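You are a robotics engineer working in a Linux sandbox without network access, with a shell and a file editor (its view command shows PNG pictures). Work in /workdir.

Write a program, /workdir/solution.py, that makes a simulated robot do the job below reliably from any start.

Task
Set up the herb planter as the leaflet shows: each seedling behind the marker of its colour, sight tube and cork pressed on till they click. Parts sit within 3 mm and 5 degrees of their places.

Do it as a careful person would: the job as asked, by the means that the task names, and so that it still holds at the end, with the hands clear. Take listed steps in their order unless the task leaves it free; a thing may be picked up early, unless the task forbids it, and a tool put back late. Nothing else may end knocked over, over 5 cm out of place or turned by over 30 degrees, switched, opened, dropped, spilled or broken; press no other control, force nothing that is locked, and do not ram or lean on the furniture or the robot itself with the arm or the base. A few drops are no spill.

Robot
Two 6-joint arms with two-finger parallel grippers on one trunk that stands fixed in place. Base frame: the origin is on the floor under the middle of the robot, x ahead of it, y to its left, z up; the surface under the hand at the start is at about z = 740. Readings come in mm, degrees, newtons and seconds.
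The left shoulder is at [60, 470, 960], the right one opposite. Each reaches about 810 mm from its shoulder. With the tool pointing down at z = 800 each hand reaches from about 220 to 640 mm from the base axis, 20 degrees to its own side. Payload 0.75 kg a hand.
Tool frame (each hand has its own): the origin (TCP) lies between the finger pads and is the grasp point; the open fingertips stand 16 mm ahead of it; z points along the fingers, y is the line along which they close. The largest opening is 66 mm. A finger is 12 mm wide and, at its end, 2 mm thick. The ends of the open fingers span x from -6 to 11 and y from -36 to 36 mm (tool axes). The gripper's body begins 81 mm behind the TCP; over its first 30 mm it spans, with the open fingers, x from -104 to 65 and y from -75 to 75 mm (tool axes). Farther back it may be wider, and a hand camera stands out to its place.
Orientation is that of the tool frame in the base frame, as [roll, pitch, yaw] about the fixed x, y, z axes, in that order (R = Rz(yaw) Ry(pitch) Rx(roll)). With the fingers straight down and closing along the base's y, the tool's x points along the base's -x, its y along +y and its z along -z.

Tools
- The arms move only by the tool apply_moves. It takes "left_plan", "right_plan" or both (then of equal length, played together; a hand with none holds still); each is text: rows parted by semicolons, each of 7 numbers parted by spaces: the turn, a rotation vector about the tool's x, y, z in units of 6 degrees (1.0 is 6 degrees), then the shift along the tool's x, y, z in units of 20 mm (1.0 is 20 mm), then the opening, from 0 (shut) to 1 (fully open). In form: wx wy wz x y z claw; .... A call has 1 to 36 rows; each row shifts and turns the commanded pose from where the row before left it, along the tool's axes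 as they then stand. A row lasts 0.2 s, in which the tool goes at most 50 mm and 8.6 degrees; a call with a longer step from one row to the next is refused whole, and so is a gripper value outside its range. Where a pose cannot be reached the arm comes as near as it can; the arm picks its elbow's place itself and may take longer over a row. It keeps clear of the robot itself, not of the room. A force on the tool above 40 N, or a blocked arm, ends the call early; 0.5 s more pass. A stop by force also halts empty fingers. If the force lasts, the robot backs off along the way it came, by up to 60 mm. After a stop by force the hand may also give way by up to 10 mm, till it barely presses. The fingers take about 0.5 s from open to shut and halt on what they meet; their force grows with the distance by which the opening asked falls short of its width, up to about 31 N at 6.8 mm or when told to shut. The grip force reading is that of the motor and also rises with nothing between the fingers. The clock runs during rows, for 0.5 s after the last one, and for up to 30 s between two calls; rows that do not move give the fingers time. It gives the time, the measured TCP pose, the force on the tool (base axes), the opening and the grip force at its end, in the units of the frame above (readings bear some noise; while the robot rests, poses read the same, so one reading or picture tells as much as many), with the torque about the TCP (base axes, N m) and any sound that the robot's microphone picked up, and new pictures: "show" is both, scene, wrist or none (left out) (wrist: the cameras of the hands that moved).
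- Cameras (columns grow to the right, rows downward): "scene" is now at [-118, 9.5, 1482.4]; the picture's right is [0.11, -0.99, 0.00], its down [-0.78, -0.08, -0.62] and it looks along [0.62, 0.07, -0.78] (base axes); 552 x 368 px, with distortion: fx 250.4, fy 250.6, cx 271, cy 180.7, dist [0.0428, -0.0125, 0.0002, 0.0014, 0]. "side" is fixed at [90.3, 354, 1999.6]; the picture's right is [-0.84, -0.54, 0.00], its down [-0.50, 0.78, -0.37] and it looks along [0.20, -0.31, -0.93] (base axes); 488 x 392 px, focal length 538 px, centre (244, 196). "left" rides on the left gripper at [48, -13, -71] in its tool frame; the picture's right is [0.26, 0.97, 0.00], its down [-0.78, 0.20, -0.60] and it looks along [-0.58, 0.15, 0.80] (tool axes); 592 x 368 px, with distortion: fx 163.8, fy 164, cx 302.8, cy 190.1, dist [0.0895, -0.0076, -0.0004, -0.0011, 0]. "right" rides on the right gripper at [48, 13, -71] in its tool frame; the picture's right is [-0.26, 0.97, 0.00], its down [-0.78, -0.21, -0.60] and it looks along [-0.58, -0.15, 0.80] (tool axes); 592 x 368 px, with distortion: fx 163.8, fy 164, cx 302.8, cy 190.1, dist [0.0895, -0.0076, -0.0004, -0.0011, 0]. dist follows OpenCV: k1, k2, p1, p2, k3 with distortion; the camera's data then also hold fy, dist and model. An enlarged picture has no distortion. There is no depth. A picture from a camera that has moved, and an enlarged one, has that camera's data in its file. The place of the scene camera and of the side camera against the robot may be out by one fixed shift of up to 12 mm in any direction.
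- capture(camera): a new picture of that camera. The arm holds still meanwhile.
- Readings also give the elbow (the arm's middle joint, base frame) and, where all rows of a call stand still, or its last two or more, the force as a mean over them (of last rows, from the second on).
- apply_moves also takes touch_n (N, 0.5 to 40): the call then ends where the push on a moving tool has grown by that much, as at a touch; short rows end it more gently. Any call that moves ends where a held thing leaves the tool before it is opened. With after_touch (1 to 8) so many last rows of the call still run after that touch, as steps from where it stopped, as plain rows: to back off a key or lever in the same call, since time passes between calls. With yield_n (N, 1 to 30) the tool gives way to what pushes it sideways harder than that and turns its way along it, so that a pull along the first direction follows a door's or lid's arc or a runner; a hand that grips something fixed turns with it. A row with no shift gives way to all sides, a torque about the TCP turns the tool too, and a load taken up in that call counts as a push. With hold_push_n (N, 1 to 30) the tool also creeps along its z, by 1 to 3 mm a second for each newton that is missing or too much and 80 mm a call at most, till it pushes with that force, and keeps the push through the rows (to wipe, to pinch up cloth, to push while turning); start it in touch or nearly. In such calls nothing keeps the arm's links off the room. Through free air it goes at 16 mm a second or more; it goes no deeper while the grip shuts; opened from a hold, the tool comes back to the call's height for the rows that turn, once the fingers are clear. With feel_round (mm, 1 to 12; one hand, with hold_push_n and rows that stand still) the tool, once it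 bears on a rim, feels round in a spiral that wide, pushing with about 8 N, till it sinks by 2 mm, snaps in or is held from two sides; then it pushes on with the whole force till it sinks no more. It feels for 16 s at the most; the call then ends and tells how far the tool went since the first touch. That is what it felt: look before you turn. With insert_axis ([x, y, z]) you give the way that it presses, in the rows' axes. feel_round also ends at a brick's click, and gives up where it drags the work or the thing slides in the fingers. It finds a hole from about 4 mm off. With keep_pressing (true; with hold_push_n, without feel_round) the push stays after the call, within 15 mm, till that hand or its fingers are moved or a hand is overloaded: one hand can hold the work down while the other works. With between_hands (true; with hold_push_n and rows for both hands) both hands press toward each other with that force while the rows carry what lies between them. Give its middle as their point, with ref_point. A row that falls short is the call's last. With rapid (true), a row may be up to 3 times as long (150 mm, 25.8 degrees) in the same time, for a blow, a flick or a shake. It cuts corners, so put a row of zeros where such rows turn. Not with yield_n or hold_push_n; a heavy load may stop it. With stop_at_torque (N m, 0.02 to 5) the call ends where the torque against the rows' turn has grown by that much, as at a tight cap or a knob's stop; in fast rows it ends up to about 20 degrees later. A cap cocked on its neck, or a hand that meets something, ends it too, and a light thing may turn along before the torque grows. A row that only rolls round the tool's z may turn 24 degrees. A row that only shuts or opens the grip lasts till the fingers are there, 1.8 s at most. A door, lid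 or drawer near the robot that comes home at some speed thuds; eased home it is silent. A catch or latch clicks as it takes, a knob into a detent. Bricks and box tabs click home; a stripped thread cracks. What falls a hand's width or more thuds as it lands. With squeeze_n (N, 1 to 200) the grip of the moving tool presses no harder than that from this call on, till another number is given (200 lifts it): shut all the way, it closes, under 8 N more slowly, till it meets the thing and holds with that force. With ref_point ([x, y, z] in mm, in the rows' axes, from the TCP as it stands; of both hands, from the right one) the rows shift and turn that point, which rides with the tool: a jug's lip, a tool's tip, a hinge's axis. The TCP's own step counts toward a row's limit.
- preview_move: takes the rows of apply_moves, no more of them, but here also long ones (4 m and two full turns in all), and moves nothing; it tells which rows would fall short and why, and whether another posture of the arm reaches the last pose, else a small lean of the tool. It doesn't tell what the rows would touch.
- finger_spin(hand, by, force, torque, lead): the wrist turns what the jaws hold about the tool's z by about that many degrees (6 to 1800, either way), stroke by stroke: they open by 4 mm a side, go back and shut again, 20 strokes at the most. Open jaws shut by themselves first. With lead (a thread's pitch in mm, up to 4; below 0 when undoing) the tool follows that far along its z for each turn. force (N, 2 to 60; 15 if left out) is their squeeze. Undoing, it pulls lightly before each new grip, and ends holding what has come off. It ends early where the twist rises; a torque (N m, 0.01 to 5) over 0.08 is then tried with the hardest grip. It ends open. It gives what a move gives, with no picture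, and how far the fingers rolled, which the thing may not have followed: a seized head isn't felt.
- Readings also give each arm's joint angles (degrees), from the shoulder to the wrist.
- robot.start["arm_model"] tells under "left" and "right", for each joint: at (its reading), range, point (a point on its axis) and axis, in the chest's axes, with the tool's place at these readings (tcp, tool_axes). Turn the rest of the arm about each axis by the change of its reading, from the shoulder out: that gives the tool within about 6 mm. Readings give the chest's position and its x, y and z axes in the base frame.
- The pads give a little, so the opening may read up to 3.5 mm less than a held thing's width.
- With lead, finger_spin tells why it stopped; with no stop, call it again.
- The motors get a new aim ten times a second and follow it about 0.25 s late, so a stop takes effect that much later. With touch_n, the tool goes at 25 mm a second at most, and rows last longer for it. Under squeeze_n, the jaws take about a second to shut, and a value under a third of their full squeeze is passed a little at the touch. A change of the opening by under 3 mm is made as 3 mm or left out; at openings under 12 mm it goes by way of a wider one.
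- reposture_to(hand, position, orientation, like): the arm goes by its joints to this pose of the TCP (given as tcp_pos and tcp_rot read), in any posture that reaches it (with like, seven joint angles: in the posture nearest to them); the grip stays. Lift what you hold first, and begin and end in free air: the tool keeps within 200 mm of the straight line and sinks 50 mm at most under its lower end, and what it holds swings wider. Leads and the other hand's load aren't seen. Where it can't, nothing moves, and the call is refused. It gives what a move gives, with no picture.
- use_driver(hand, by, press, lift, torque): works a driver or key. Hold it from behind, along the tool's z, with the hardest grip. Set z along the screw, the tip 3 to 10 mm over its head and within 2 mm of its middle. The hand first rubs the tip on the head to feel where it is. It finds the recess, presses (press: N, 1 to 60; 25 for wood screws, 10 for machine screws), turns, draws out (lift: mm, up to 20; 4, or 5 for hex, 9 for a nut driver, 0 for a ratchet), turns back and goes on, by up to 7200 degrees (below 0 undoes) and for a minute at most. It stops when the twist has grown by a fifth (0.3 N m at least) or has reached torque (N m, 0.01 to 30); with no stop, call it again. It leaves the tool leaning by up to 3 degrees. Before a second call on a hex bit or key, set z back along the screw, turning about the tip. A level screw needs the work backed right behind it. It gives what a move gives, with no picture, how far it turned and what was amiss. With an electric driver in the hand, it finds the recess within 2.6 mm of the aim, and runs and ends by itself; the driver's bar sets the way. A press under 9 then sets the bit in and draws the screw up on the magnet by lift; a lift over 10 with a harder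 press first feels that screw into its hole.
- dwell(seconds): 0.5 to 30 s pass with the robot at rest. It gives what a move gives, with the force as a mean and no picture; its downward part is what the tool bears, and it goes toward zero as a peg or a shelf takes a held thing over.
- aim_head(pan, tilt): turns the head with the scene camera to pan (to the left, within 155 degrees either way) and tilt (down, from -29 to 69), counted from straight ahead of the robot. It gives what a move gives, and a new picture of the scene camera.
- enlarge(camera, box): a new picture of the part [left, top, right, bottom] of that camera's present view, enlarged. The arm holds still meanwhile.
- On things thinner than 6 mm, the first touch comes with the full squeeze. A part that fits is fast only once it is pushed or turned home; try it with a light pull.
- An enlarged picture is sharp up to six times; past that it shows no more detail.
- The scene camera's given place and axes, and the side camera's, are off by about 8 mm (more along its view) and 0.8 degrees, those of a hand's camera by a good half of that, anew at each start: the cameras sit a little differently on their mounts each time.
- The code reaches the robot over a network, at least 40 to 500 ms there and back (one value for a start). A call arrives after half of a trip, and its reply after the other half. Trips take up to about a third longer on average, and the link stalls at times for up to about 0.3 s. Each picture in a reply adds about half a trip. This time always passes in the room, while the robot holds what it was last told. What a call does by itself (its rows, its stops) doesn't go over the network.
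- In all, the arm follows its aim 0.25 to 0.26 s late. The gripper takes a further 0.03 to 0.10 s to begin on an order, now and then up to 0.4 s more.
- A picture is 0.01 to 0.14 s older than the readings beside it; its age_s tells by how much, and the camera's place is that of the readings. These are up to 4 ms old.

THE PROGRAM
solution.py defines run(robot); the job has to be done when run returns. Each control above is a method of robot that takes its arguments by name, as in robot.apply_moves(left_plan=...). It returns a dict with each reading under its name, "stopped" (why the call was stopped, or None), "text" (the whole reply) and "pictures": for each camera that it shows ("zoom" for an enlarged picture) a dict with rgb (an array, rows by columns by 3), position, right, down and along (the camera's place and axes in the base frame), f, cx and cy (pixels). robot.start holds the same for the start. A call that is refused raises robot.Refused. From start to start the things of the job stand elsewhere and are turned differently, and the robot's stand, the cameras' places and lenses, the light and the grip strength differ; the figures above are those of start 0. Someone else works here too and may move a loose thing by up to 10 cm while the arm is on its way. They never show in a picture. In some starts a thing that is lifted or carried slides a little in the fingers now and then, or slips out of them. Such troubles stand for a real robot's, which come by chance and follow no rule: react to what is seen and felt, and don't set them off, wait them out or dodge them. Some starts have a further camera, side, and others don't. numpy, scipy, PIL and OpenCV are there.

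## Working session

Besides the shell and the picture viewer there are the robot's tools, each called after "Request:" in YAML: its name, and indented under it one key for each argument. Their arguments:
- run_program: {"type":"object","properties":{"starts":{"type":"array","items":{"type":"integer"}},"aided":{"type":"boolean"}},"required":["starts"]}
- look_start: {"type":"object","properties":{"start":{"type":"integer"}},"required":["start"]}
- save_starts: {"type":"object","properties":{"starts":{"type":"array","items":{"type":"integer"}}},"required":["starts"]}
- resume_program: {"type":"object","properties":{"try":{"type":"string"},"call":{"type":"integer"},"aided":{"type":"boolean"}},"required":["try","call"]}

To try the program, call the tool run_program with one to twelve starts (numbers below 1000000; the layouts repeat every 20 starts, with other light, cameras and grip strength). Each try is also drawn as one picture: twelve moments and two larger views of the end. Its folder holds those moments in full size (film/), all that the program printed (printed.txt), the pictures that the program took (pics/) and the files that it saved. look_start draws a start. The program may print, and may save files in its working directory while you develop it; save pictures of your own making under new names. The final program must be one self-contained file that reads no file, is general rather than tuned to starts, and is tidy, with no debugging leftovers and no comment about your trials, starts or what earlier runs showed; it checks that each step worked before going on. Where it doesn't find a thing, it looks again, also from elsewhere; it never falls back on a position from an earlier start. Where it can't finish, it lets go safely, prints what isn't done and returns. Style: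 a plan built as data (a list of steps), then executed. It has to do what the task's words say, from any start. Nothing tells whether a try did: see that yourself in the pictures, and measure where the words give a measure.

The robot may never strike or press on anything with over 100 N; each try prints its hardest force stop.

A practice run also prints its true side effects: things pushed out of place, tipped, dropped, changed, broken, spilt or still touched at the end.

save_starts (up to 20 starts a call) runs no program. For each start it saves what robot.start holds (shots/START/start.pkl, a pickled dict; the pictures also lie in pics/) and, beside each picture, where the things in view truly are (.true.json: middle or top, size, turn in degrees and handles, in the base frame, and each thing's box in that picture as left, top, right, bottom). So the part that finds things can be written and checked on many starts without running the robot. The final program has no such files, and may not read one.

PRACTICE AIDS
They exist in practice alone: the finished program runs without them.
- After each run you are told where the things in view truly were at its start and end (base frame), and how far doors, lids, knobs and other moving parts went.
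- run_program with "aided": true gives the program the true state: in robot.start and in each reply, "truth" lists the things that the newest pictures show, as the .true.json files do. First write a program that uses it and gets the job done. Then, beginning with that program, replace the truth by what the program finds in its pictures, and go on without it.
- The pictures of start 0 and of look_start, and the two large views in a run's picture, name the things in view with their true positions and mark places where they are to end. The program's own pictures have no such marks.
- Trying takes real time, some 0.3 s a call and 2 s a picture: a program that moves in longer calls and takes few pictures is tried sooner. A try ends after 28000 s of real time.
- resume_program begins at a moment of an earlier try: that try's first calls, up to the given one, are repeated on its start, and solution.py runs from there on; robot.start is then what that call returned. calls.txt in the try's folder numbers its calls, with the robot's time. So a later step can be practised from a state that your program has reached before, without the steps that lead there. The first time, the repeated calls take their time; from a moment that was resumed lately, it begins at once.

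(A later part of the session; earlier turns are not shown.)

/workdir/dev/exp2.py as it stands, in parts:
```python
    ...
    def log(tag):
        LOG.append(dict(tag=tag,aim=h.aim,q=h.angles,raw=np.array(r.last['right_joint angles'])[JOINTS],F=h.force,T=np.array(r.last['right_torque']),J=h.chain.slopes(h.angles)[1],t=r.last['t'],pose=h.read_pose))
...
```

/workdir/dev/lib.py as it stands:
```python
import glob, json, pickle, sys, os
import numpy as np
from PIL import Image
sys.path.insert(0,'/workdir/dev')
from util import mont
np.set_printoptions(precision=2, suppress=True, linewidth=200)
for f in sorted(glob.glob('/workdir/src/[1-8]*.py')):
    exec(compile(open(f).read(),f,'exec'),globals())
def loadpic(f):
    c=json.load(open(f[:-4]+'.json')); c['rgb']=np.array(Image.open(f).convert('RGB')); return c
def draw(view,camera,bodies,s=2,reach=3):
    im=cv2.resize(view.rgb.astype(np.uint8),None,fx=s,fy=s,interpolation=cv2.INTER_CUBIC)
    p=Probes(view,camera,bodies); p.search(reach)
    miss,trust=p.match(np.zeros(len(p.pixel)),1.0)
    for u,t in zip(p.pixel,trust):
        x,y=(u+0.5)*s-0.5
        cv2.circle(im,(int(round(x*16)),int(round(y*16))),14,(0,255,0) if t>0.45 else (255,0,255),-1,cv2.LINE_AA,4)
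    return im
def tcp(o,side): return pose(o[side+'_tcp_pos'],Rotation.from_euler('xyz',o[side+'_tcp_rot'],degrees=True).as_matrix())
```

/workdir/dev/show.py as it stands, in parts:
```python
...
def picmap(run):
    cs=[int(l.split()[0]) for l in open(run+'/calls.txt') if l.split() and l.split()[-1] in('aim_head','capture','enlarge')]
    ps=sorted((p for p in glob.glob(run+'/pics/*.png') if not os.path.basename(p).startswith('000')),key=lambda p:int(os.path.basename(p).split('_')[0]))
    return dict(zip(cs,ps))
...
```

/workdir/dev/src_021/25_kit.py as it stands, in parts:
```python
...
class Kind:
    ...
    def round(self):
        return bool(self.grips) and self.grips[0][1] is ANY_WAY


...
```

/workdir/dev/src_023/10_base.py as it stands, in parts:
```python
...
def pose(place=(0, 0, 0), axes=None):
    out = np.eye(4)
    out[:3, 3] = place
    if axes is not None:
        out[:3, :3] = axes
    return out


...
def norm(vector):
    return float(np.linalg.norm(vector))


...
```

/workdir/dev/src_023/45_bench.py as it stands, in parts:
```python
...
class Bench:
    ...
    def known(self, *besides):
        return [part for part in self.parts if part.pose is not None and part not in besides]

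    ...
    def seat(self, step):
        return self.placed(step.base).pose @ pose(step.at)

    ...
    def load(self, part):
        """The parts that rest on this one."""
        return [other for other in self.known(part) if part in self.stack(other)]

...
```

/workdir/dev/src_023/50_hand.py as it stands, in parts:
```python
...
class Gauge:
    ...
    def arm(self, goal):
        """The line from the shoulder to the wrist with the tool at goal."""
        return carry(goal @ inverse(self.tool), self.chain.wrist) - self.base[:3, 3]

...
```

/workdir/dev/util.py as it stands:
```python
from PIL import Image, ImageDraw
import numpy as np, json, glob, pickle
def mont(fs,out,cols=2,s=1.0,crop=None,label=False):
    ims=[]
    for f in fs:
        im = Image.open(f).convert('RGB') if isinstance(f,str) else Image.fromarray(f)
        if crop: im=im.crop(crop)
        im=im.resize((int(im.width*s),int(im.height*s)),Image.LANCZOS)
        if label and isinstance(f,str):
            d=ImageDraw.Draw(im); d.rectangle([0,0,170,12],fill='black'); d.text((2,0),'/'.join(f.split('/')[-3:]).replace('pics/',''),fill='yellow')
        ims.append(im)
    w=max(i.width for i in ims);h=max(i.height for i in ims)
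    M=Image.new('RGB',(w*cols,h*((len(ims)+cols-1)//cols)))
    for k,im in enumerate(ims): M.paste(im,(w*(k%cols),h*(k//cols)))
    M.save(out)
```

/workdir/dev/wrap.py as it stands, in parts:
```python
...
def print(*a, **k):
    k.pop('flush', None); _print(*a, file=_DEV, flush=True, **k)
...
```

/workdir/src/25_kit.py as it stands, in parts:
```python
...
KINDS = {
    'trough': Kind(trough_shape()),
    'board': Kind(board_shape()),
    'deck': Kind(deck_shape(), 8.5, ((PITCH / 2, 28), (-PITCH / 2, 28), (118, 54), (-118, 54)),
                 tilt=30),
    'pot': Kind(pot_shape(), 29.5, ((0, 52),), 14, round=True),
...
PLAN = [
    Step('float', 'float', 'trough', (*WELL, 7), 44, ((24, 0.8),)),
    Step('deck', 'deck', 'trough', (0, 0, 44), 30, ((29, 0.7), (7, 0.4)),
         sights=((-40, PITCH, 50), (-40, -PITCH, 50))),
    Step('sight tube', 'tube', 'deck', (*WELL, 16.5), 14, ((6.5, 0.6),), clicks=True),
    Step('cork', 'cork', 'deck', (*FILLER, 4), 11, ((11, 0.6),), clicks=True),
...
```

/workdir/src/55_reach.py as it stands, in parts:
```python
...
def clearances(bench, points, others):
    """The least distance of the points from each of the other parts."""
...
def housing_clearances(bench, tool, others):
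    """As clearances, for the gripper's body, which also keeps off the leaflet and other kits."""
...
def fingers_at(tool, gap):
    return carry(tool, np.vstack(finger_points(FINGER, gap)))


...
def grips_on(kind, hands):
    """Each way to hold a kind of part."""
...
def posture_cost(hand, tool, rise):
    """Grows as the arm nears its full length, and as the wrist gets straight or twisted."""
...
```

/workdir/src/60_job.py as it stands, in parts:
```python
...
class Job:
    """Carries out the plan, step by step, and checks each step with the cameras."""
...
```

```bash
cd /workdir/dev; cat show.py | head -40; python3 show.py 023_start6 668 758 2>&1 | tail -3
```

```text
"""show.py RUN CALL... : overlay of logged fits"""
from lib import *
def bodies_of(e):
    out=[]
    for b in e['bodies']:
        if b['name']: out.append(Body(KINDS[b['name']].shape,b['pose'],None,b['rides'],b['used']))
        else: out.append(finger_masks(e['gap']))
    return out
def picmap(run):
    cs=[int(l.split()[0]) for l in open(run+'/calls.txt') if l.split() and l.split()[-1] in('aim_head','capture','enlarge')]
    ps=sorted((p for p in glob.glob(run+'/pics/*.png') if not os.path.basename(p).startswith('000')),key=lambda p:int(os.path.basename(p).split('_')[0]))
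    return dict(zip(cs,ps))
def views_of(run,e):
    m=picmap(run)
    return [View(loadpic(m[c]),e['mount']) for c in e['calls']]
if __name__=='__main__':
    run=glob.glob('/workdir/runs/'+sys.argv[1])[0]; L=pickle.load(open(run+'/log.pkl','rb')); ims=[]
    raw='raw' in sys.argv
    for c in sys.argv[2:]:
        if not c.isdigit(): continue
        e=[e for e in L if int(c) in e['calls']][-1]
        v=views_of(run,e)[e['calls'].index(int(c))]
        ims.append(cv2.resize(v.rgb.astype(np.uint8),None,fx=1.3,fy=1.3) if raw else draw(v,e["out"][0],bodies_of(e),1.3))
    h=max(i.shape[0] for i in ims); w=max(i.shape[1] for i in ims)
    ims=[np.pad(i,((0,h-i.shape[0]),(0,w-i.shape[1]),(0,0))) for i in ims]
    if len(ims)%2 and len(ims)>1: ims.append(0*ims[0])
    im=np.vstack([np.hstack(ims[i:i+2]) for i in range(0,len(ims),2)])
    Image.fromarray(im).save('/workdir/dev/o.png')
```

View /workdir/dev/o.png

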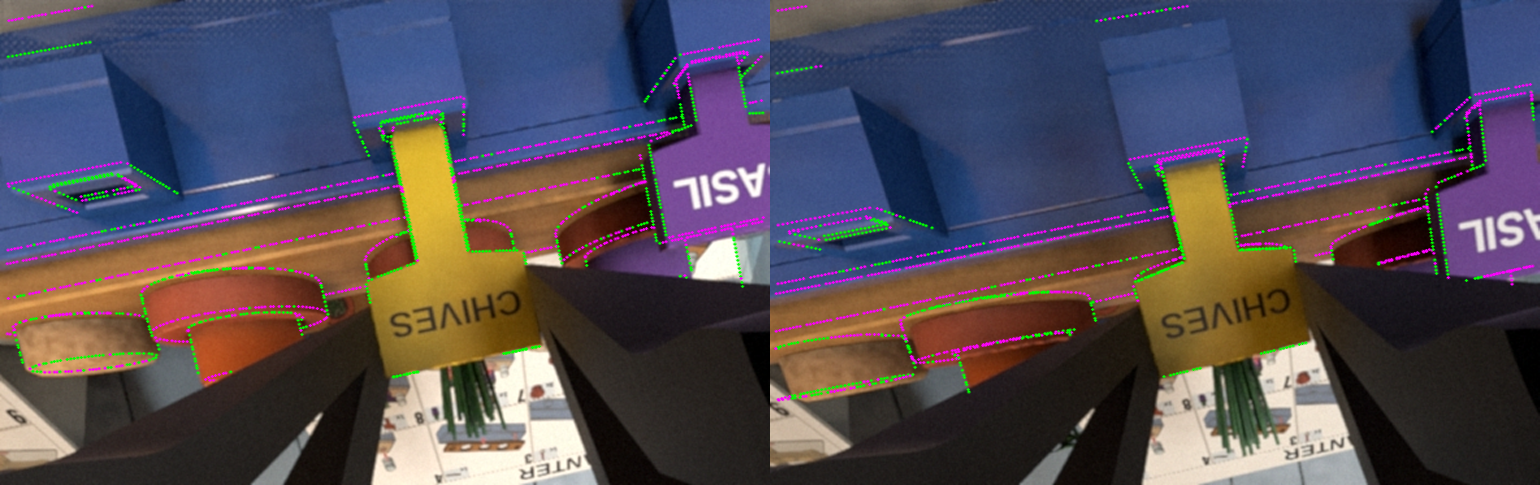

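```bash
cd /workdir/dev; cat lib.py | head -30; cat > t41.py <<'E'
from show import *
import json
D=[]
for run in sorted(glob.glob('/workdir/runs/'+sys.argv[1])):
    L=pickle.load(open(run+'/log.pkl','rb')); m=picmap(run)
    for e in L:
        if len(e['calls'])>1 and e['tag']:
            js=[json.load(open(m[c][:-4]+'.json')) for c in e['calls']]
            P=[np.array(j['position']) for j in js]; A=[np.array(j['along']) for j in js]
            d=P[-1]-P[0]; a=np.degrees(norm(A[-1]-A[0]))
            sup=np.average([b['support'] for b in e['bodies'] if not b['rides']],weights=[b['seen']+1e-3 for b in e['bodies'] if not b['rides']])
            D.append((norm(d),a,sup))
            if run.endswith('023_start6') and e['calls'][-1] in (661,668,671,681,684,690,755,758): print(e['calls'],d,round(a,2),round(sup,2),[j.get('age_s') for j in js])
D=np.array(D);print(len(D),np.percentile(D,[50,75,90,97,100],axis=0).round(2).tolist())
for lo,hi in ((0,.15),(.15,.3),(.3,.5),(.5,.8),(.8,9)):
    k=(D[:,0]>=lo)&(D[:,0]<hi); print(lo,hi,k.sum(),D[k,2].mean().round(2))
E
python3 t41.py '023*'
```

```text
import glob, json, pickle, sys, os
import numpy as np
from PIL import Image
sys.path.insert(0,'/workdir/dev')
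from util import mont
np.set_printoptions(precision=2, suppress=True, linewidth=200)
for f in sorted(glob.glob('/workdir/src/[1-8]*.py')):
    exec(compile(open(f).read(),f,'exec'),globals())
def loadpic(f):
    c=json.load(open(f[:-4]+'.json')); c['rgb']=np.array(Image.open(f).convert('RGB')); return c
def draw(view,camera,bodies,s=2,reach=3):
    im=cv2.resize(view.rgb.astype(np.uint8),None,fx=s,fy=s,interpolation=cv2.INTER_CUBIC)
    p=Probes(view,camera,bodies); p.search(reach)
    miss,trust=p.match(np.zeros(len(p.pixel)),1.0)
    for u,t in zip(p.pixel,trust):
        x,y=(u+0.5)*s-0.5
        cv2.circle(im,(int(round(x*16)),int(round(y*16))),14,(0,255,0) if t>0.45 else (255,0,255),-1,cv2.LINE_AA,4)
    return im
def tcp(o,side): return pose(o[side+'_tcp_pos'],Rotation.from_euler('xyz',o[side+'_tcp_rot'],degrees=True).as_matrix())
[660, 661] [ 0.2 -0.1  0.5] 0.03 0.77 [0.03, 0.036]
[667, 668] [-0.4 -0.2 -2.2] 0.1 0.6 [0.029, 0.041]
[670, 671] [-0.1  0.1  0.3] 0.02 0.85 [0.026, 0.056]
[680, 681] [-0.1  0.  -0.8] 0.1 0.69 [0.04, 0.053]
[683, 684] [0.5 0.1 1. ] 0.09 0.67 [0.048, 0.04]
[689, 690] [ 0.2  0.2 -0.2] 0.15 0.84 [0.041, 0.026]
[754, 755] [ 0.   0.1 -0.2] 0.02 0.85 [0.048, 0.04]
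[757, 758] [-0.1 -0.2 -1.9] 0.16 0.5 [0.025, 0.055]
676 [[0.2, 0.02, 0.91], [0.36, 0.04, 0.94], [0.55, 0.07, 0.96], [1.0, 0.12, 0.97], [2.24, 0.19, 0.99]]
0 0.15 286 0.91
0.15 0.3 158 0.91
0.3 0.5 135 0.9
0.5 0.8 55 0.89
0.8 9 42 0.79
```

```bash
cd /workdir; ls runs/023_start6/pics | sed -n '30,34p'; cat runs/023_start6/pics/$(ls runs/023_start6/pics | grep zoom.json | sed -n 30p); echo; grep -rn "capture" runs/00[3-7]*/printed.txt | head -3; grep -n "keys" dev/*.py runs/00*/solution.py | head -5; cat dev/t30.py | head -50
```

```text
025_right.png
029_left.json
029_left.png
033_left.json
033_left.png
{"position": [537.9, 153.1, 877.7], "right": [-0.1993, 0.9778, -0.0638], "down": [0.5165, 0.1601, 0.8411], "along": [0.8327, 0.1346, -0.537], "f": 200.2, "cx": 327.5, "cy": 211.7, "age_s": 0.024}
dev/ba.py:55:    keys=sorted({k for x in R for k in x[0]}); ix={k:i for i,k in enumerate(keys)}
dev/ba.py:56:    H=np.eye(4*len(keys))/0.6**2; g=np.zeros(4*len(keys))
dev/ba.py:61:    for k,o,s in zip(keys,x,sd):
dev/t17.py:3:for key in dict.fromkeys(o[0] for o in L):
dev/t8.py:12:keys=[k for k in D if k not in fixed and k not in('fz','pfi','ktz','sm','smz')]
from t16 import *
for shift in sorted(set(SHIFT.values())):
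    b,H=world(shift);print('shift',shift)
    for h in H: h.angles=h.swing(h.angles,h.home,40)[-1]
    for step in PLAN:
        for k in range(3):
            t=time.time()
            p=max([p for p in b.parts if p.name==step.kind and p.step is None],key=lambda p:p.pose[1,3])
            grip,spin,place,last=next_carry(b,H,p,step);h=grip.hand
            A,B=p.pose@spin@grip.tool,b.seat(place)@last@grip.tool
            print('  ',step.name,'->',place.name,np.array(place.at) if place is not step else '',h.side,desc(A),desc(B),'%.0f %.0f'%(norm(h.gauge.arm(A)),norm(h.gauge.arm(B))),h.gauge.posture(A).round(),h.gauge.posture(B).round(),'%.1fs'%(time.time()-t))
            p.pose=b.seat(place)
            if place is step: p.step=step;break
        if step.clicks:
            T=stances(b,p,p.pose,touches_on(p.kind,H),HOVER);g=min(T,key=lambda g:g.cost+T[g][0]);A=p.pose@T[g][1]@g.tool
            print('     press',g.hand.side,desc(A),'%.1f'%T[g][0],'%.0f'%norm(g.hand.gauge.arm(A)))
```

```bash
cd /workdir/dev; cat > t42.py <<'E'
import pickle,glob,numpy as np,sys
np.set_printoptions(precision=2,suppress=True)
R=[pickle.load(open(f,'rb')) for f in sorted(glob.glob('/workdir/runs/024*/joint.pkl'))]
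def ev(kway,q0,pl,r=0.07):
    E=[]
    for J in R:
        for side in ('left','right'):
            sag=np.zeros(6);P=1.;prev=None;part=None;st=np.zeros(6)
            for e in J:
                if e['side']!=side: continue
                by=e['by'];lag=e['aim']-e['q'];d=e['aim']-e['aim0']
                if e['part']!=part: P+=1;part=e['part']
                if not e['aims']: prev=by;continue
                way=np.linalg.norm(e['J'][:3]@(e['q']-e['q0']))
                P+=q0+(kway*way)**2
                s=np.tanh(d/0.3)
                first='dip' in by and (prev is None or 'dip' not in prev)
                if first and (e['part'] is None or e['part']=='float'): E.append(np.r_[lag-sag-pl*s,e['q'][2]])
                if 'dip' not in by and 'push' not in by and 'relax' not in by:
                    g=P/(P+r);sag=sag+g*(lag-pl*s-sag);P*=1-g
                prev=by
    E=np.array(E);return E
for kway,q0,pl in ((0.003,0.002,0),(0.001,0.001,0),(0.0005,0.0005,0),(0.01,0.01,0),(1,1,0),(0.003,0.002,0.1),(0.001,0.001,0.1),(0.001,0.001,0.2)):
    E=ev(kway,q0,pl);print(kway,q0,pl,len(E),E[:,3:6].mean(0),np.sqrt((E[:,3:6]**2).mean(0)),'elbow<55',(E[:,6]<55).sum(),E[E[:,6]<55,2].mean().round(2),E[E[:,6]<55,2].std().round(2))
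# lag statistics by tilt and load
X=np.array([np.r_[e['aim']-e['q'],e['q'],np.degrees(np.arccos(-e['pose'][2,2])),e['part']=='deck'] for J in R for e in J if 'trim' in e['by']])
for lo,hi in ((0,15),(15,30),(30,45),(45,80)):
  for dk in (0,1):
    k=(X[:,12]>=lo)&(X[:,12]<hi)&(X[:,13]==dk)
    if k.sum(): print(lo,hi,dk,k.sum(),X[k,:6].mean(0),X[k,:6].std(0))
E
python3 t42.py
```

```text
0.003 0.002 0 43 [ 0.08  0.22 -0.11] [0.19 0.32 0.26] elbow<55 7 -0.2 0.25
0.001 0.001 0 43 [ 0.07  0.2  -0.1 ] [0.17 0.31 0.26] elbow<55 7 -0.13 0.26
0.0005 0.0005 0 43 [ 0.06  0.19 -0.09] [0.17 0.31 0.25] elbow<55 7 -0.1 0.26
0.01 0.01 0 43 [ 0.11  0.25 -0.14] [0.22 0.35 0.29] elbow<55 7 -0.3 0.31
1 1 0 43 [ 0.15  0.27 -0.19] [0.3  0.44 0.4 ] elbow<55 7 -0.24 0.55
0.003 0.002 0.1 43 [ 0.05  0.16 -0.08] [0.17 0.28 0.25] elbow<55 7 -0.2 0.26
0.001 0.001 0.1 43 [ 0.04  0.15 -0.07] [0.16 0.28 0.24] elbow<55 7 -0.14 0.28
0.001 0.001 0.2 43 [ 0.02  0.11 -0.05] [0.17 0.27 0.26] elbow<55 7 -0.16 0.33
0 15 0 9 [-0.05 -0.07  0.27 -0.09 -0.35 -0.05] [0.07 0.69 0.43 0.29 0.29 0.29]
0 15 1 11 [-0.09 -1.08  0.48 -0.05 -0.42  0.06] [0.06 0.79 0.37 0.09 0.28 0.19]
15 30 0 83 [ 0.04 -0.86  0.33 -0.15 -0.28  0.11] [0.12 0.77 0.36 0.29 0.34 0.26]
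15 30 1 93 [-0.01 -1.32  0.66 -0.37 -0.67  0.54] [0.13 0.64 0.39 0.25 0.31 0.28]
30 45 0 36 [ 0.04 -0.92  0.49 -0.26 -0.35  0.27] [0.08 0.63 0.46 0.33 0.3  0.32]
45 80 0 5 [-0.15  0.15  0.02 -0.35 -0.22  0.16] [0.03 0.03 0.05 0.25 0.16 0.25]
```

```bash
cd /workdir/dev; cat > t43.py <<'E'
import pickle,glob,numpy as np,sys
np.set_printoptions(precision=2,suppress=True,linewidth=200)
R=[pickle.load(open(f,'rb')) for f in sorted(glob.glob('/workdir/runs/%s/joint.pkl'%sys.argv[1]))]
X=[];Y=[];K=[]
for J in R:
    for side in ('left','right'):
        S=[e for e in J if e['side']==side and e['aims']]
        for i in range(2,len(S)):
            e,p=S[i],S[i-1]
            def free(e,p): return not({'push','relax'}&set(e['by'])) and ('dip' not in e['by'] or ('dip' not in p['by'] and e['part'] in(None,'float')))
            if e['part']!=p['part'] or not free(e,p) or not free(p,S[i-2]): continue
            if np.linalg.norm(e['J'][:3]@(e['q']-e['q0']))>45: continue
            dl=(e['aim']-e['q'])-(p['aim']-p['q'])
            X.append(np.r_[dl[:3],np.tanh((e['aim']-e['aim0'])[3:]/0.3)-np.tanh((p['aim']-p['aim0'])[3:]/0.3)]);Y.append(dl[3:]);K.append('dip' in e['by'])
X,Y,K=map(np.array,(X,Y,K));print(X.shape,K.sum())
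for name,k in (('all',K|~K),('dip',K),('other',~K)):
    A=X[k];B=np.linalg.lstsq(A,Y[k],rcond=None)[0];r=Y[k]-A@B
    print(name,Y[k].mean(0),Y[k].std(0),r.std(0));print(B.T)
E
python3 t43.py '024*'
```

```text
(421, 6) 43
all [ 0.    0.02 -0.01] [0.27 0.38 0.35] [0.24 0.26 0.3 ]
[[-0.4   0.03 -0.12  0.09 -0.03 -0.01]
 [ 0.12  0.02 -0.58  0.01  0.07  0.02]
 [ 0.4  -0.05  0.19  0.01  0.03  0.12]]
dip [ 0.15  0.27 -0.19] [0.26 0.35 0.35] [0.25 0.22 0.31]
[[ 0.04  0.08  0.    0.16  0.03  0.05]
 [-0.45  0.14 -0.38 -0.    0.13  0.  ]
 [-0.36 -0.1   0.03 -0.09 -0.04  0.03]]
other [-0.01 -0.01  0.01] [0.27 0.37 0.35] [0.23 0.26 0.29]
[[-0.58  0.01 -0.13  0.07 -0.03 -0.01]
 [ 0.22 -0.01 -0.59  0.01  0.07  0.03]
 [ 0.7  -0.02  0.2   0.03  0.03  0.13]]
```

```bash
cd /workdir/dev; cat exp1.py exp2.py; ls ../runs/025_start8 ../runs/026_start8; head -c 2500 ../runs/026_start8/printed.txt
```

```text
import pickle
def run(robot):
    LOG=[]
    class R:
        start=robot.start
        def apply_moves(s,**k):
            s.last=robot.apply_moves(**k); return s.last
    r=R(); h=Hand(r,'right')
    def log(tag):
        LOG.append(dict(tag=tag,aim=h.aim,q=h.angles,raw=np.array(r.last['right_joint angles'])[JOINTS],F=h.force,T=np.array(r.last['right_torque']),J=h.chain.slopes(h.angles)[1],t=r.last['t'],pose=h.read_pose))
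    goal=h.chain.links(np.array([46,45,45,-12,69,49.]))[0]
    h.follow(h.swing(h.angles,goal,40)); log('start')
    E=np.eye(6)
    for rest in (1,4,10):
        for k in range(4):
            d=E[1]*2.5*(-1)**k
            h.command([h.aim+s*d for s in (.4,.7,1)],rest); log('sh%d'%rest)
            h.command([],1); log('zero')
    for j in (4,5,3,2,0):
        for sign in (1,-1):
            for k in range(12):
                h.command([h.aim+E[j]*0.12*sign],1); log('j%d'%j)
    for j in (4,5):
        for sign in (1,-1):
            for k in range(10):
                h.command([h.aim+E[j]*0.12*sign],5); log('s%d'%j)
    pickle.dump(LOG,open('exp.pkl','wb'))

import pickle
def run(robot):
    LOG=[]
    class R:
        start=robot.start
        def apply_moves(s,**k):
            s.last=robot.apply_moves(**k); return s.last
    r=R(); h=Hand(r,'right')
    def log(tag):
        LOG.append(dict(tag=tag,aim=h.aim,q=h.angles,raw=np.array(r.last['right_joint angles'])[JOINTS],F=h.force,T=np.array(r.last['right_torque']),J=h.chain.slopes(h.angles)[1],t=r.last['t'],pose=h.read_pose))
    goal=h.chain.links(np.array([46,45,45,-12,69,49.]))[0]
    h.follow(h.swing(h.angles,goal,40)); log('start')
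    print(r.last['text']); print(list(r.last))
    print(robot.preview_move(right_plan='0 0 0.02 0 0 0.013 1; 0 0 0.02 0 0 0.013 1')['text'])
    print(robot.preview_move(right_plan='0 0 0 0 0 20 1')['text'])
    def go(tag,rows):
        r.apply_moves(right_plan='; '.join(' '.join('%.5f'%v for v in (*np.divide(w[:3],6),*np.divide(w[3:],20),1)) for w in rows),show='none'); h.read(r.last); log(tag)
    Z=[0]*6
    for k in range(12): go('zero',[Z,Z,Z])
    for k in range(24): go('rz.01',[[0,0,.01,0,0,0],Z,Z])
    for k in range(24): go('rz.1',[[0,0,.1,0,0,0],Z,Z])
    for k in range(24): go('back',[[0,0,2,0,0,0],[0,0,-2,0,0,0],Z,Z])
    for k in range(40): go('z.1',[[0,0,0,0,0,.1],Z,Z])
    for k in range(30): go('y.1',[[0,0,0,0,.1,0],Z,Z])
    pickle.dump(LOG,open('exp.pkl','wb'))
../runs/025_start8:
calls.txt
exp.pkl
film
film.png
pics
printed.txt
solution.py

../runs/026_start8:
calls.txt
exp.pkl
film
film.png
pics
printed.txt
solution.py
t: 2.5
left_tcp_pos: [269.7, 104.8, 1087.9]
left_tcp_rot: [179.4, -0.4, 179.9]
left_contact_force: [1.4, -2.3, 1.7]
left_torque: [0.1, 0.06, -0.03]
left_finger_gap: 66.0
left_grip_force: 0.1
left_joint angles: [60.1, 13.4, 0.0, 67.0, 0.0, 100.3, 60.0]
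left_elbow: [123.9, 359.0, 1237.9]
right_tcp_pos: [523.8, -47.7, 942.6]
right_tcp_rot: [172.4, 22.4, 177.6]
right_contact_force: [-4.7, -5.1, -0.2]
right_torque: [-0.02, 0.13, -0.04]
right_finger_gap: 66.0
right_grip_force: 0.1
right_joint angles: [45.9, 45.7, 0.0, 44.5, -12.0, 69.4, 49.0]
right_elbow: [239.0, -286.0, 1127.0]
right joints allow a turn about the tool's z of: [120.0, -220.0]
chest position: [-0.1, -0.1, 959.9]
chest axes: [[1.0, 0.0, 0.0], [0.0, 1.0, 0.0], [0.0, 0.0, 1.0]]
head pan, tilt: [-12.9, 52.2]
['stopped', 'text', 't', 'left_tcp_pos', 'left_tcp_rot', 'left_contact_force', 'left_torque', 'left_finger_gap', 'left_grip_force', 'left_joint angles', 'left_elbow', 'right_tcp_pos', 'right_tcp_rot', 'right_contact_force', 'right_torque', 'right_finger_gap', 'right_grip_force', 'right_joint angles', 'right_elbow', "right joints allow a turn about the tool's z of", 'chest position', 'chest axes', 'head pan, tilt', 'truth', 'pictures']
every row is in reach
right hand would fall short: row 1 (row 1: joint 2 at its end (1 is at the shoulder); short by 271.0 mm and 0.0 degrees; no clear posture reaches the last pose from here)
```

```bash
cd /workdir/dev; cat > t44.py <<'E'
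import pickle,numpy as np
np.set_printoptions(precision=2,suppress=True,linewidth=200)
L=pickle.load(open('../runs/026_start8/exp.pkl','rb'))
for tag in ('zero','rz.01','back','z.1'):
    Q=np.array([e['q'] for e in L if e['tag']==tag]);P=np.array([e['pose'][:3,3] for e in L if e['tag']==tag])
    print(tag,'std',Q.std(0),P.std(0));print((Q-Q[0])[:16,1:].T)
    if tag!='zero': print(np.corrcoef(np.diff(Q,axis=0)[:,1:].T))
E
python3 t44.py
```

```text
zero std [0.03 0.05 0.07 0.03 0.09 0.03] [0.06 0.36 0.16]
[[ 0.    0.07  0.1   0.12  0.06  0.01  0.06  0.11  0.11  0.14  0.14  0.16]
 [ 0.   -0.11 -0.16 -0.2  -0.07  0.04 -0.05 -0.12 -0.12 -0.14 -0.13 -0.17]
 [ 0.    0.   -0.    0.    0.07 -0.02 -0.03 -0.03 -0.03 -0.03 -0.03 -0.03]
 [ 0.    0.04  0.06  0.08 -0.07 -0.19 -0.15 -0.12 -0.12 -0.12 -0.14 -0.12]
 [ 0.   -0.    0.   -0.01 -0.04  0.02  0.05  0.04  0.04  0.05  0.05  0.05]]
rz.01 std [0.03 0.08 0.11 0.03 0.09 0.03] [0.15 0.17 0.84]
[[ 0.    0.02  0.03  0.11  0.05  0.05  0.13  0.16  0.16  0.18  0.18  0.16  0.16  0.14  0.11  0.11]
 [ 0.   -0.03 -0.03 -0.17 -0.07 -0.07 -0.22 -0.26 -0.25 -0.29 -0.27 -0.21 -0.21 -0.05  0.03  0.05]
 [ 0.   -0.   -0.   -0.08 -0.   -0.01 -0.08 -0.08 -0.09 -0.09 -0.09 -0.06 -0.06 -0.1  -0.07 -0.07]
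 [ 0.    0.    0.    0.14  0.03  0.03  0.17  0.19  0.17  0.19  0.18  0.12  0.12  0.01 -0.07 -0.09]
 [ 0.    0.01  0.01  0.04  0.01  0.02  0.06  0.07  0.07  0.07  0.08 -0.02 -0.02  0.12  0.01  0.02]]
[[ 1.   -0.9  -0.46  0.92  0.25]
 [-0.9   1.    0.45 -0.97 -0.12]
 [-0.46  0.45  1.   -0.6  -0.71]
 [ 0.92 -0.97 -0.6   1.    0.26]
 [ 0.25 -0.12 -0.71  0.26  1.  ]]
back std [0.01 0.07 0.32 0.07 0.24 0.14] [0.31 0.36 1.32]
[[ 0.   -0.14 -0.1  -0.09 -0.08 -0.09 -0.13 -0.16 -0.17 -0.04 -0.04 -0.14 -0.   -0.02 -0.02  0.03]
 [ 0.   -0.17 -0.29 -0.31 -0.29 -0.29  0.04  0.1   0.23 -0.57 -0.46 -0.07 -0.7  -0.52 -0.74 -0.88]
 [ 0.    0.08  0.27  0.19  0.14  0.24  0.25  0.3   0.23  0.25  0.17  0.29  0.25  0.18  0.28  0.25]
 [ 0.   -0.08  0.16  0.25  0.11  0.27 -0.03 -0.05 -0.28  0.43  0.07 -0.07  0.45  0.22  0.38  0.5 ]
 [ 0.   -0.19 -0.43 -0.39 -0.29 -0.12 -0.17 -0.47 -0.34 -0.56 -0.45 -0.34 -0.22 -0.25 -0.54 -0.43]]
[[ 1.   -0.73 -0.2   0.78 -0.08]
 [-0.73  1.   -0.16 -0.89  0.29]
 [-0.2  -0.16  1.    0.26 -0.34]
 [ 0.78 -0.89  0.26  1.   -0.34]
 [-0.08  0.29 -0.34 -0.34  1.  ]]
z.1 std [0.01 0.15 0.34 0.04 0.15 0.04] [0.52 0.48 1.12]
[[ 0.    0.03  0.05  0.01  0.05  0.05  0.05  0.03 -0.   -0.   -0.03  0.1   0.11  0.02  0.07  0.09]
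 [ 0.   -0.05 -0.11 -0.06 -0.17 -0.17 -0.15 -0.07  0.49  0.49  0.54  0.26  0.24  0.37  0.26  0.22]
 [ 0.   -0.    0.   -0.08 -0.08 -0.08 -0.08 -0.09 -0.03 -0.03 -0.04 -0.   -0.13 -0.06 -0.06 -0.06]
 [ 0.    0.02  0.06 -0.    0.06  0.06  0.04 -0.02 -0.44 -0.44 -0.46 -0.18 -0.2  -0.32 -0.26 -0.24]
 [ 0.    0.   -0.01  0.02  0.01  0.01  0.01  0.03 -0.08 -0.08 -0.06 -0.1   0.06  0.02  0.    0.01]]
[[ 1.   -0.76  0.4   0.8  -0.25]
 [-0.76  1.   -0.16 -0.93 -0.06]
 [ 0.4  -0.16  1.    0.26 -0.88]
 [ 0.8  -0.93  0.26  1.   -0.02]
 [-0.25 -0.06 -0.88 -0.02  1.  ]]
```

```bash
cd /workdir/dev; cat > st.py <<'E'
from lib import *
import io
class _U(pickle.Unpickler):
    def persistent_load(s, p): return {'robot': lambda: None, 'kind': lambda: KINDS[p[1]], 'step': lambda: PLAN[p[1]], 'cls': lambda: globals()[p[1]]}[p[0]]()
def state(run,call=None):
    S=pickle.load(open(glob.glob('/workdir/runs/%s/states.pkl'%run)[0],'rb'))
    call=max(c for c in S if call is None or c<=call)
    j=Job.__new__(Job);j.__dict__.update(_U(io.BytesIO(S[call])).load());return j,call
def desc(T): return 'h%.0f t%.0f' % (np.degrees(np.arctan2(-T[0, 1], T[1, 1])), np.degrees(np.arccos(-T[2, 2])))
E
cat > t45.py <<'E'
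from st import *
j,c=state('024_start6');b=j.bench;print(c,[(p.name,p.pose[:3,3].round()) for p in b.known() if 'marker' in p.name or p.name=='trough'],[h.part for h in j.hands])
step=PLAN[11];part=[p for p in b.parts if p.name==step.kind][0]
for g in grips_on(part.kind,j.hands):
    if g.cost>1.3 or desc(g.tool).split()[0] not in('h0','h-0','h10'): continue
    row=[]
    for F,rise in ((part.pose,28),(b.seat(step),28)):
        T=F@g.tool;o=b.known(part)
        hc=housing_clearances(b,T,o);fc=clearances(b,fingers_at(T,g.opening),o)
        row.append('%.0f p%.1f f%.1f h%.1f %s'%(norm(g.hand.gauge.arm(T)),posture_cost(g.hand,T,rise),fc.min(),hc.min(),(o+[0,0,0])[hc.argmin()].name if hc.argmin()<len(o) else hc.argmin()-len(o)))
    if int(desc(g.tool).split('t')[1])>=40: print(g.hand.side,desc(g.tool),row)
E
python3 t45.py
```

```text
550 [('trough', array([606.,  38., 752.])), ('basil marker', array([563., 108., 780.])), ('chives marker', array([ 485., -165.,  752.])), ('parsley marker', array([ 555., -165.,  752.]))] [None, None]
left h-0 t40 ['696 pinf f4.0 h-11.5 chives seedling', '565 p0.4 f12.2 h30.0 trough']
left h-0 t45 ['690 pinf f2.1 h-7.1 chives seedling', '556 p0.5 f12.9 h30.0 trough']
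left h-0 t50 ['686 pinf f0.7 h-8.3 chives seedling', '547 p0.7 f13.4 h26.9 parsley seedling']
left h-0 t55 ['682 pinf f-0.2 h-7.6 chives seedling', '540 p0.9 f13.5 h25.8 parsley seedling']
left h-0 t60 ['679 pinf f-0.7 h-6.6 chives seedling', '535 p1.1 f13.3 h24.7 pot']
left h-0 t65 ['678 pinf f-1.6 h-9.6 chives seedling', '531 p1.3 f13.1 h18.1 pot']
left h-0 t70 ['677 pinf f-1.6 h-14.4 chives seedling', '528 p1.5 f13.2 h13.0 pot']
left h10 t40 ['718 pinf f-5.6 h-9.8 chives seedling', '584 p0.8 f9.5 h30.0 trough']
left h10 t45 ['714 pinf f-7.3 h-6.2 chives seedling', '576 p0.7 f9.5 h30.0 trough']
left h10 t50 ['712 pinf f-1.5 h-7.2 chives seedling', '570 p0.7 f9.8 h26.0 parsley seedling']
right h-0 t40 ['431 p0.9 f4.0 h-11.5 chives seedling', '636 pinf f12.2 h30.0 trough']
right h-0 t45 ['422 p1.1 f2.1 h-7.1 chives seedling', '628 pinf f12.9 h30.0 trough']
right h-0 t50 ['415 p1.3 f0.7 h-8.3 chives seedling', '621 pinf f13.4 h26.9 parsley seedling']
right h-0 t55 ['409 p1.5 f-0.2 h-7.6 chives seedling', '615 pinf f13.5 h25.8 parsley seedling']
right h-0 t60 ['404 p1.7 f-0.7 h-6.6 chives seedling', '610 pinf f13.3 h24.7 pot']
right h-0 t65 ['401 p1.9 f-1.6 h-9.6 chives seedling', '606 pinf f13.1 h18.1 pot']
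right h-0 t70 ['398 p2.0 f-1.6 h-14.4 chives seedling', '603 pinf f13.2 h13.0 pot']
right h10 t40 ['419 p1.3 f-5.6 h-9.8 chives seedling', '622 pinf f9.5 h30.0 trough']
right h10 t45 ['408 p1.6 f-7.3 h-6.2 chives seedling', '612 pinf f9.5 h30.0 trough']
right h10 t50 ['398 p1.8 f-1.5 h-7.2 chives seedling', '603 pinf f9.8 h26.0 parsley seedling']
```

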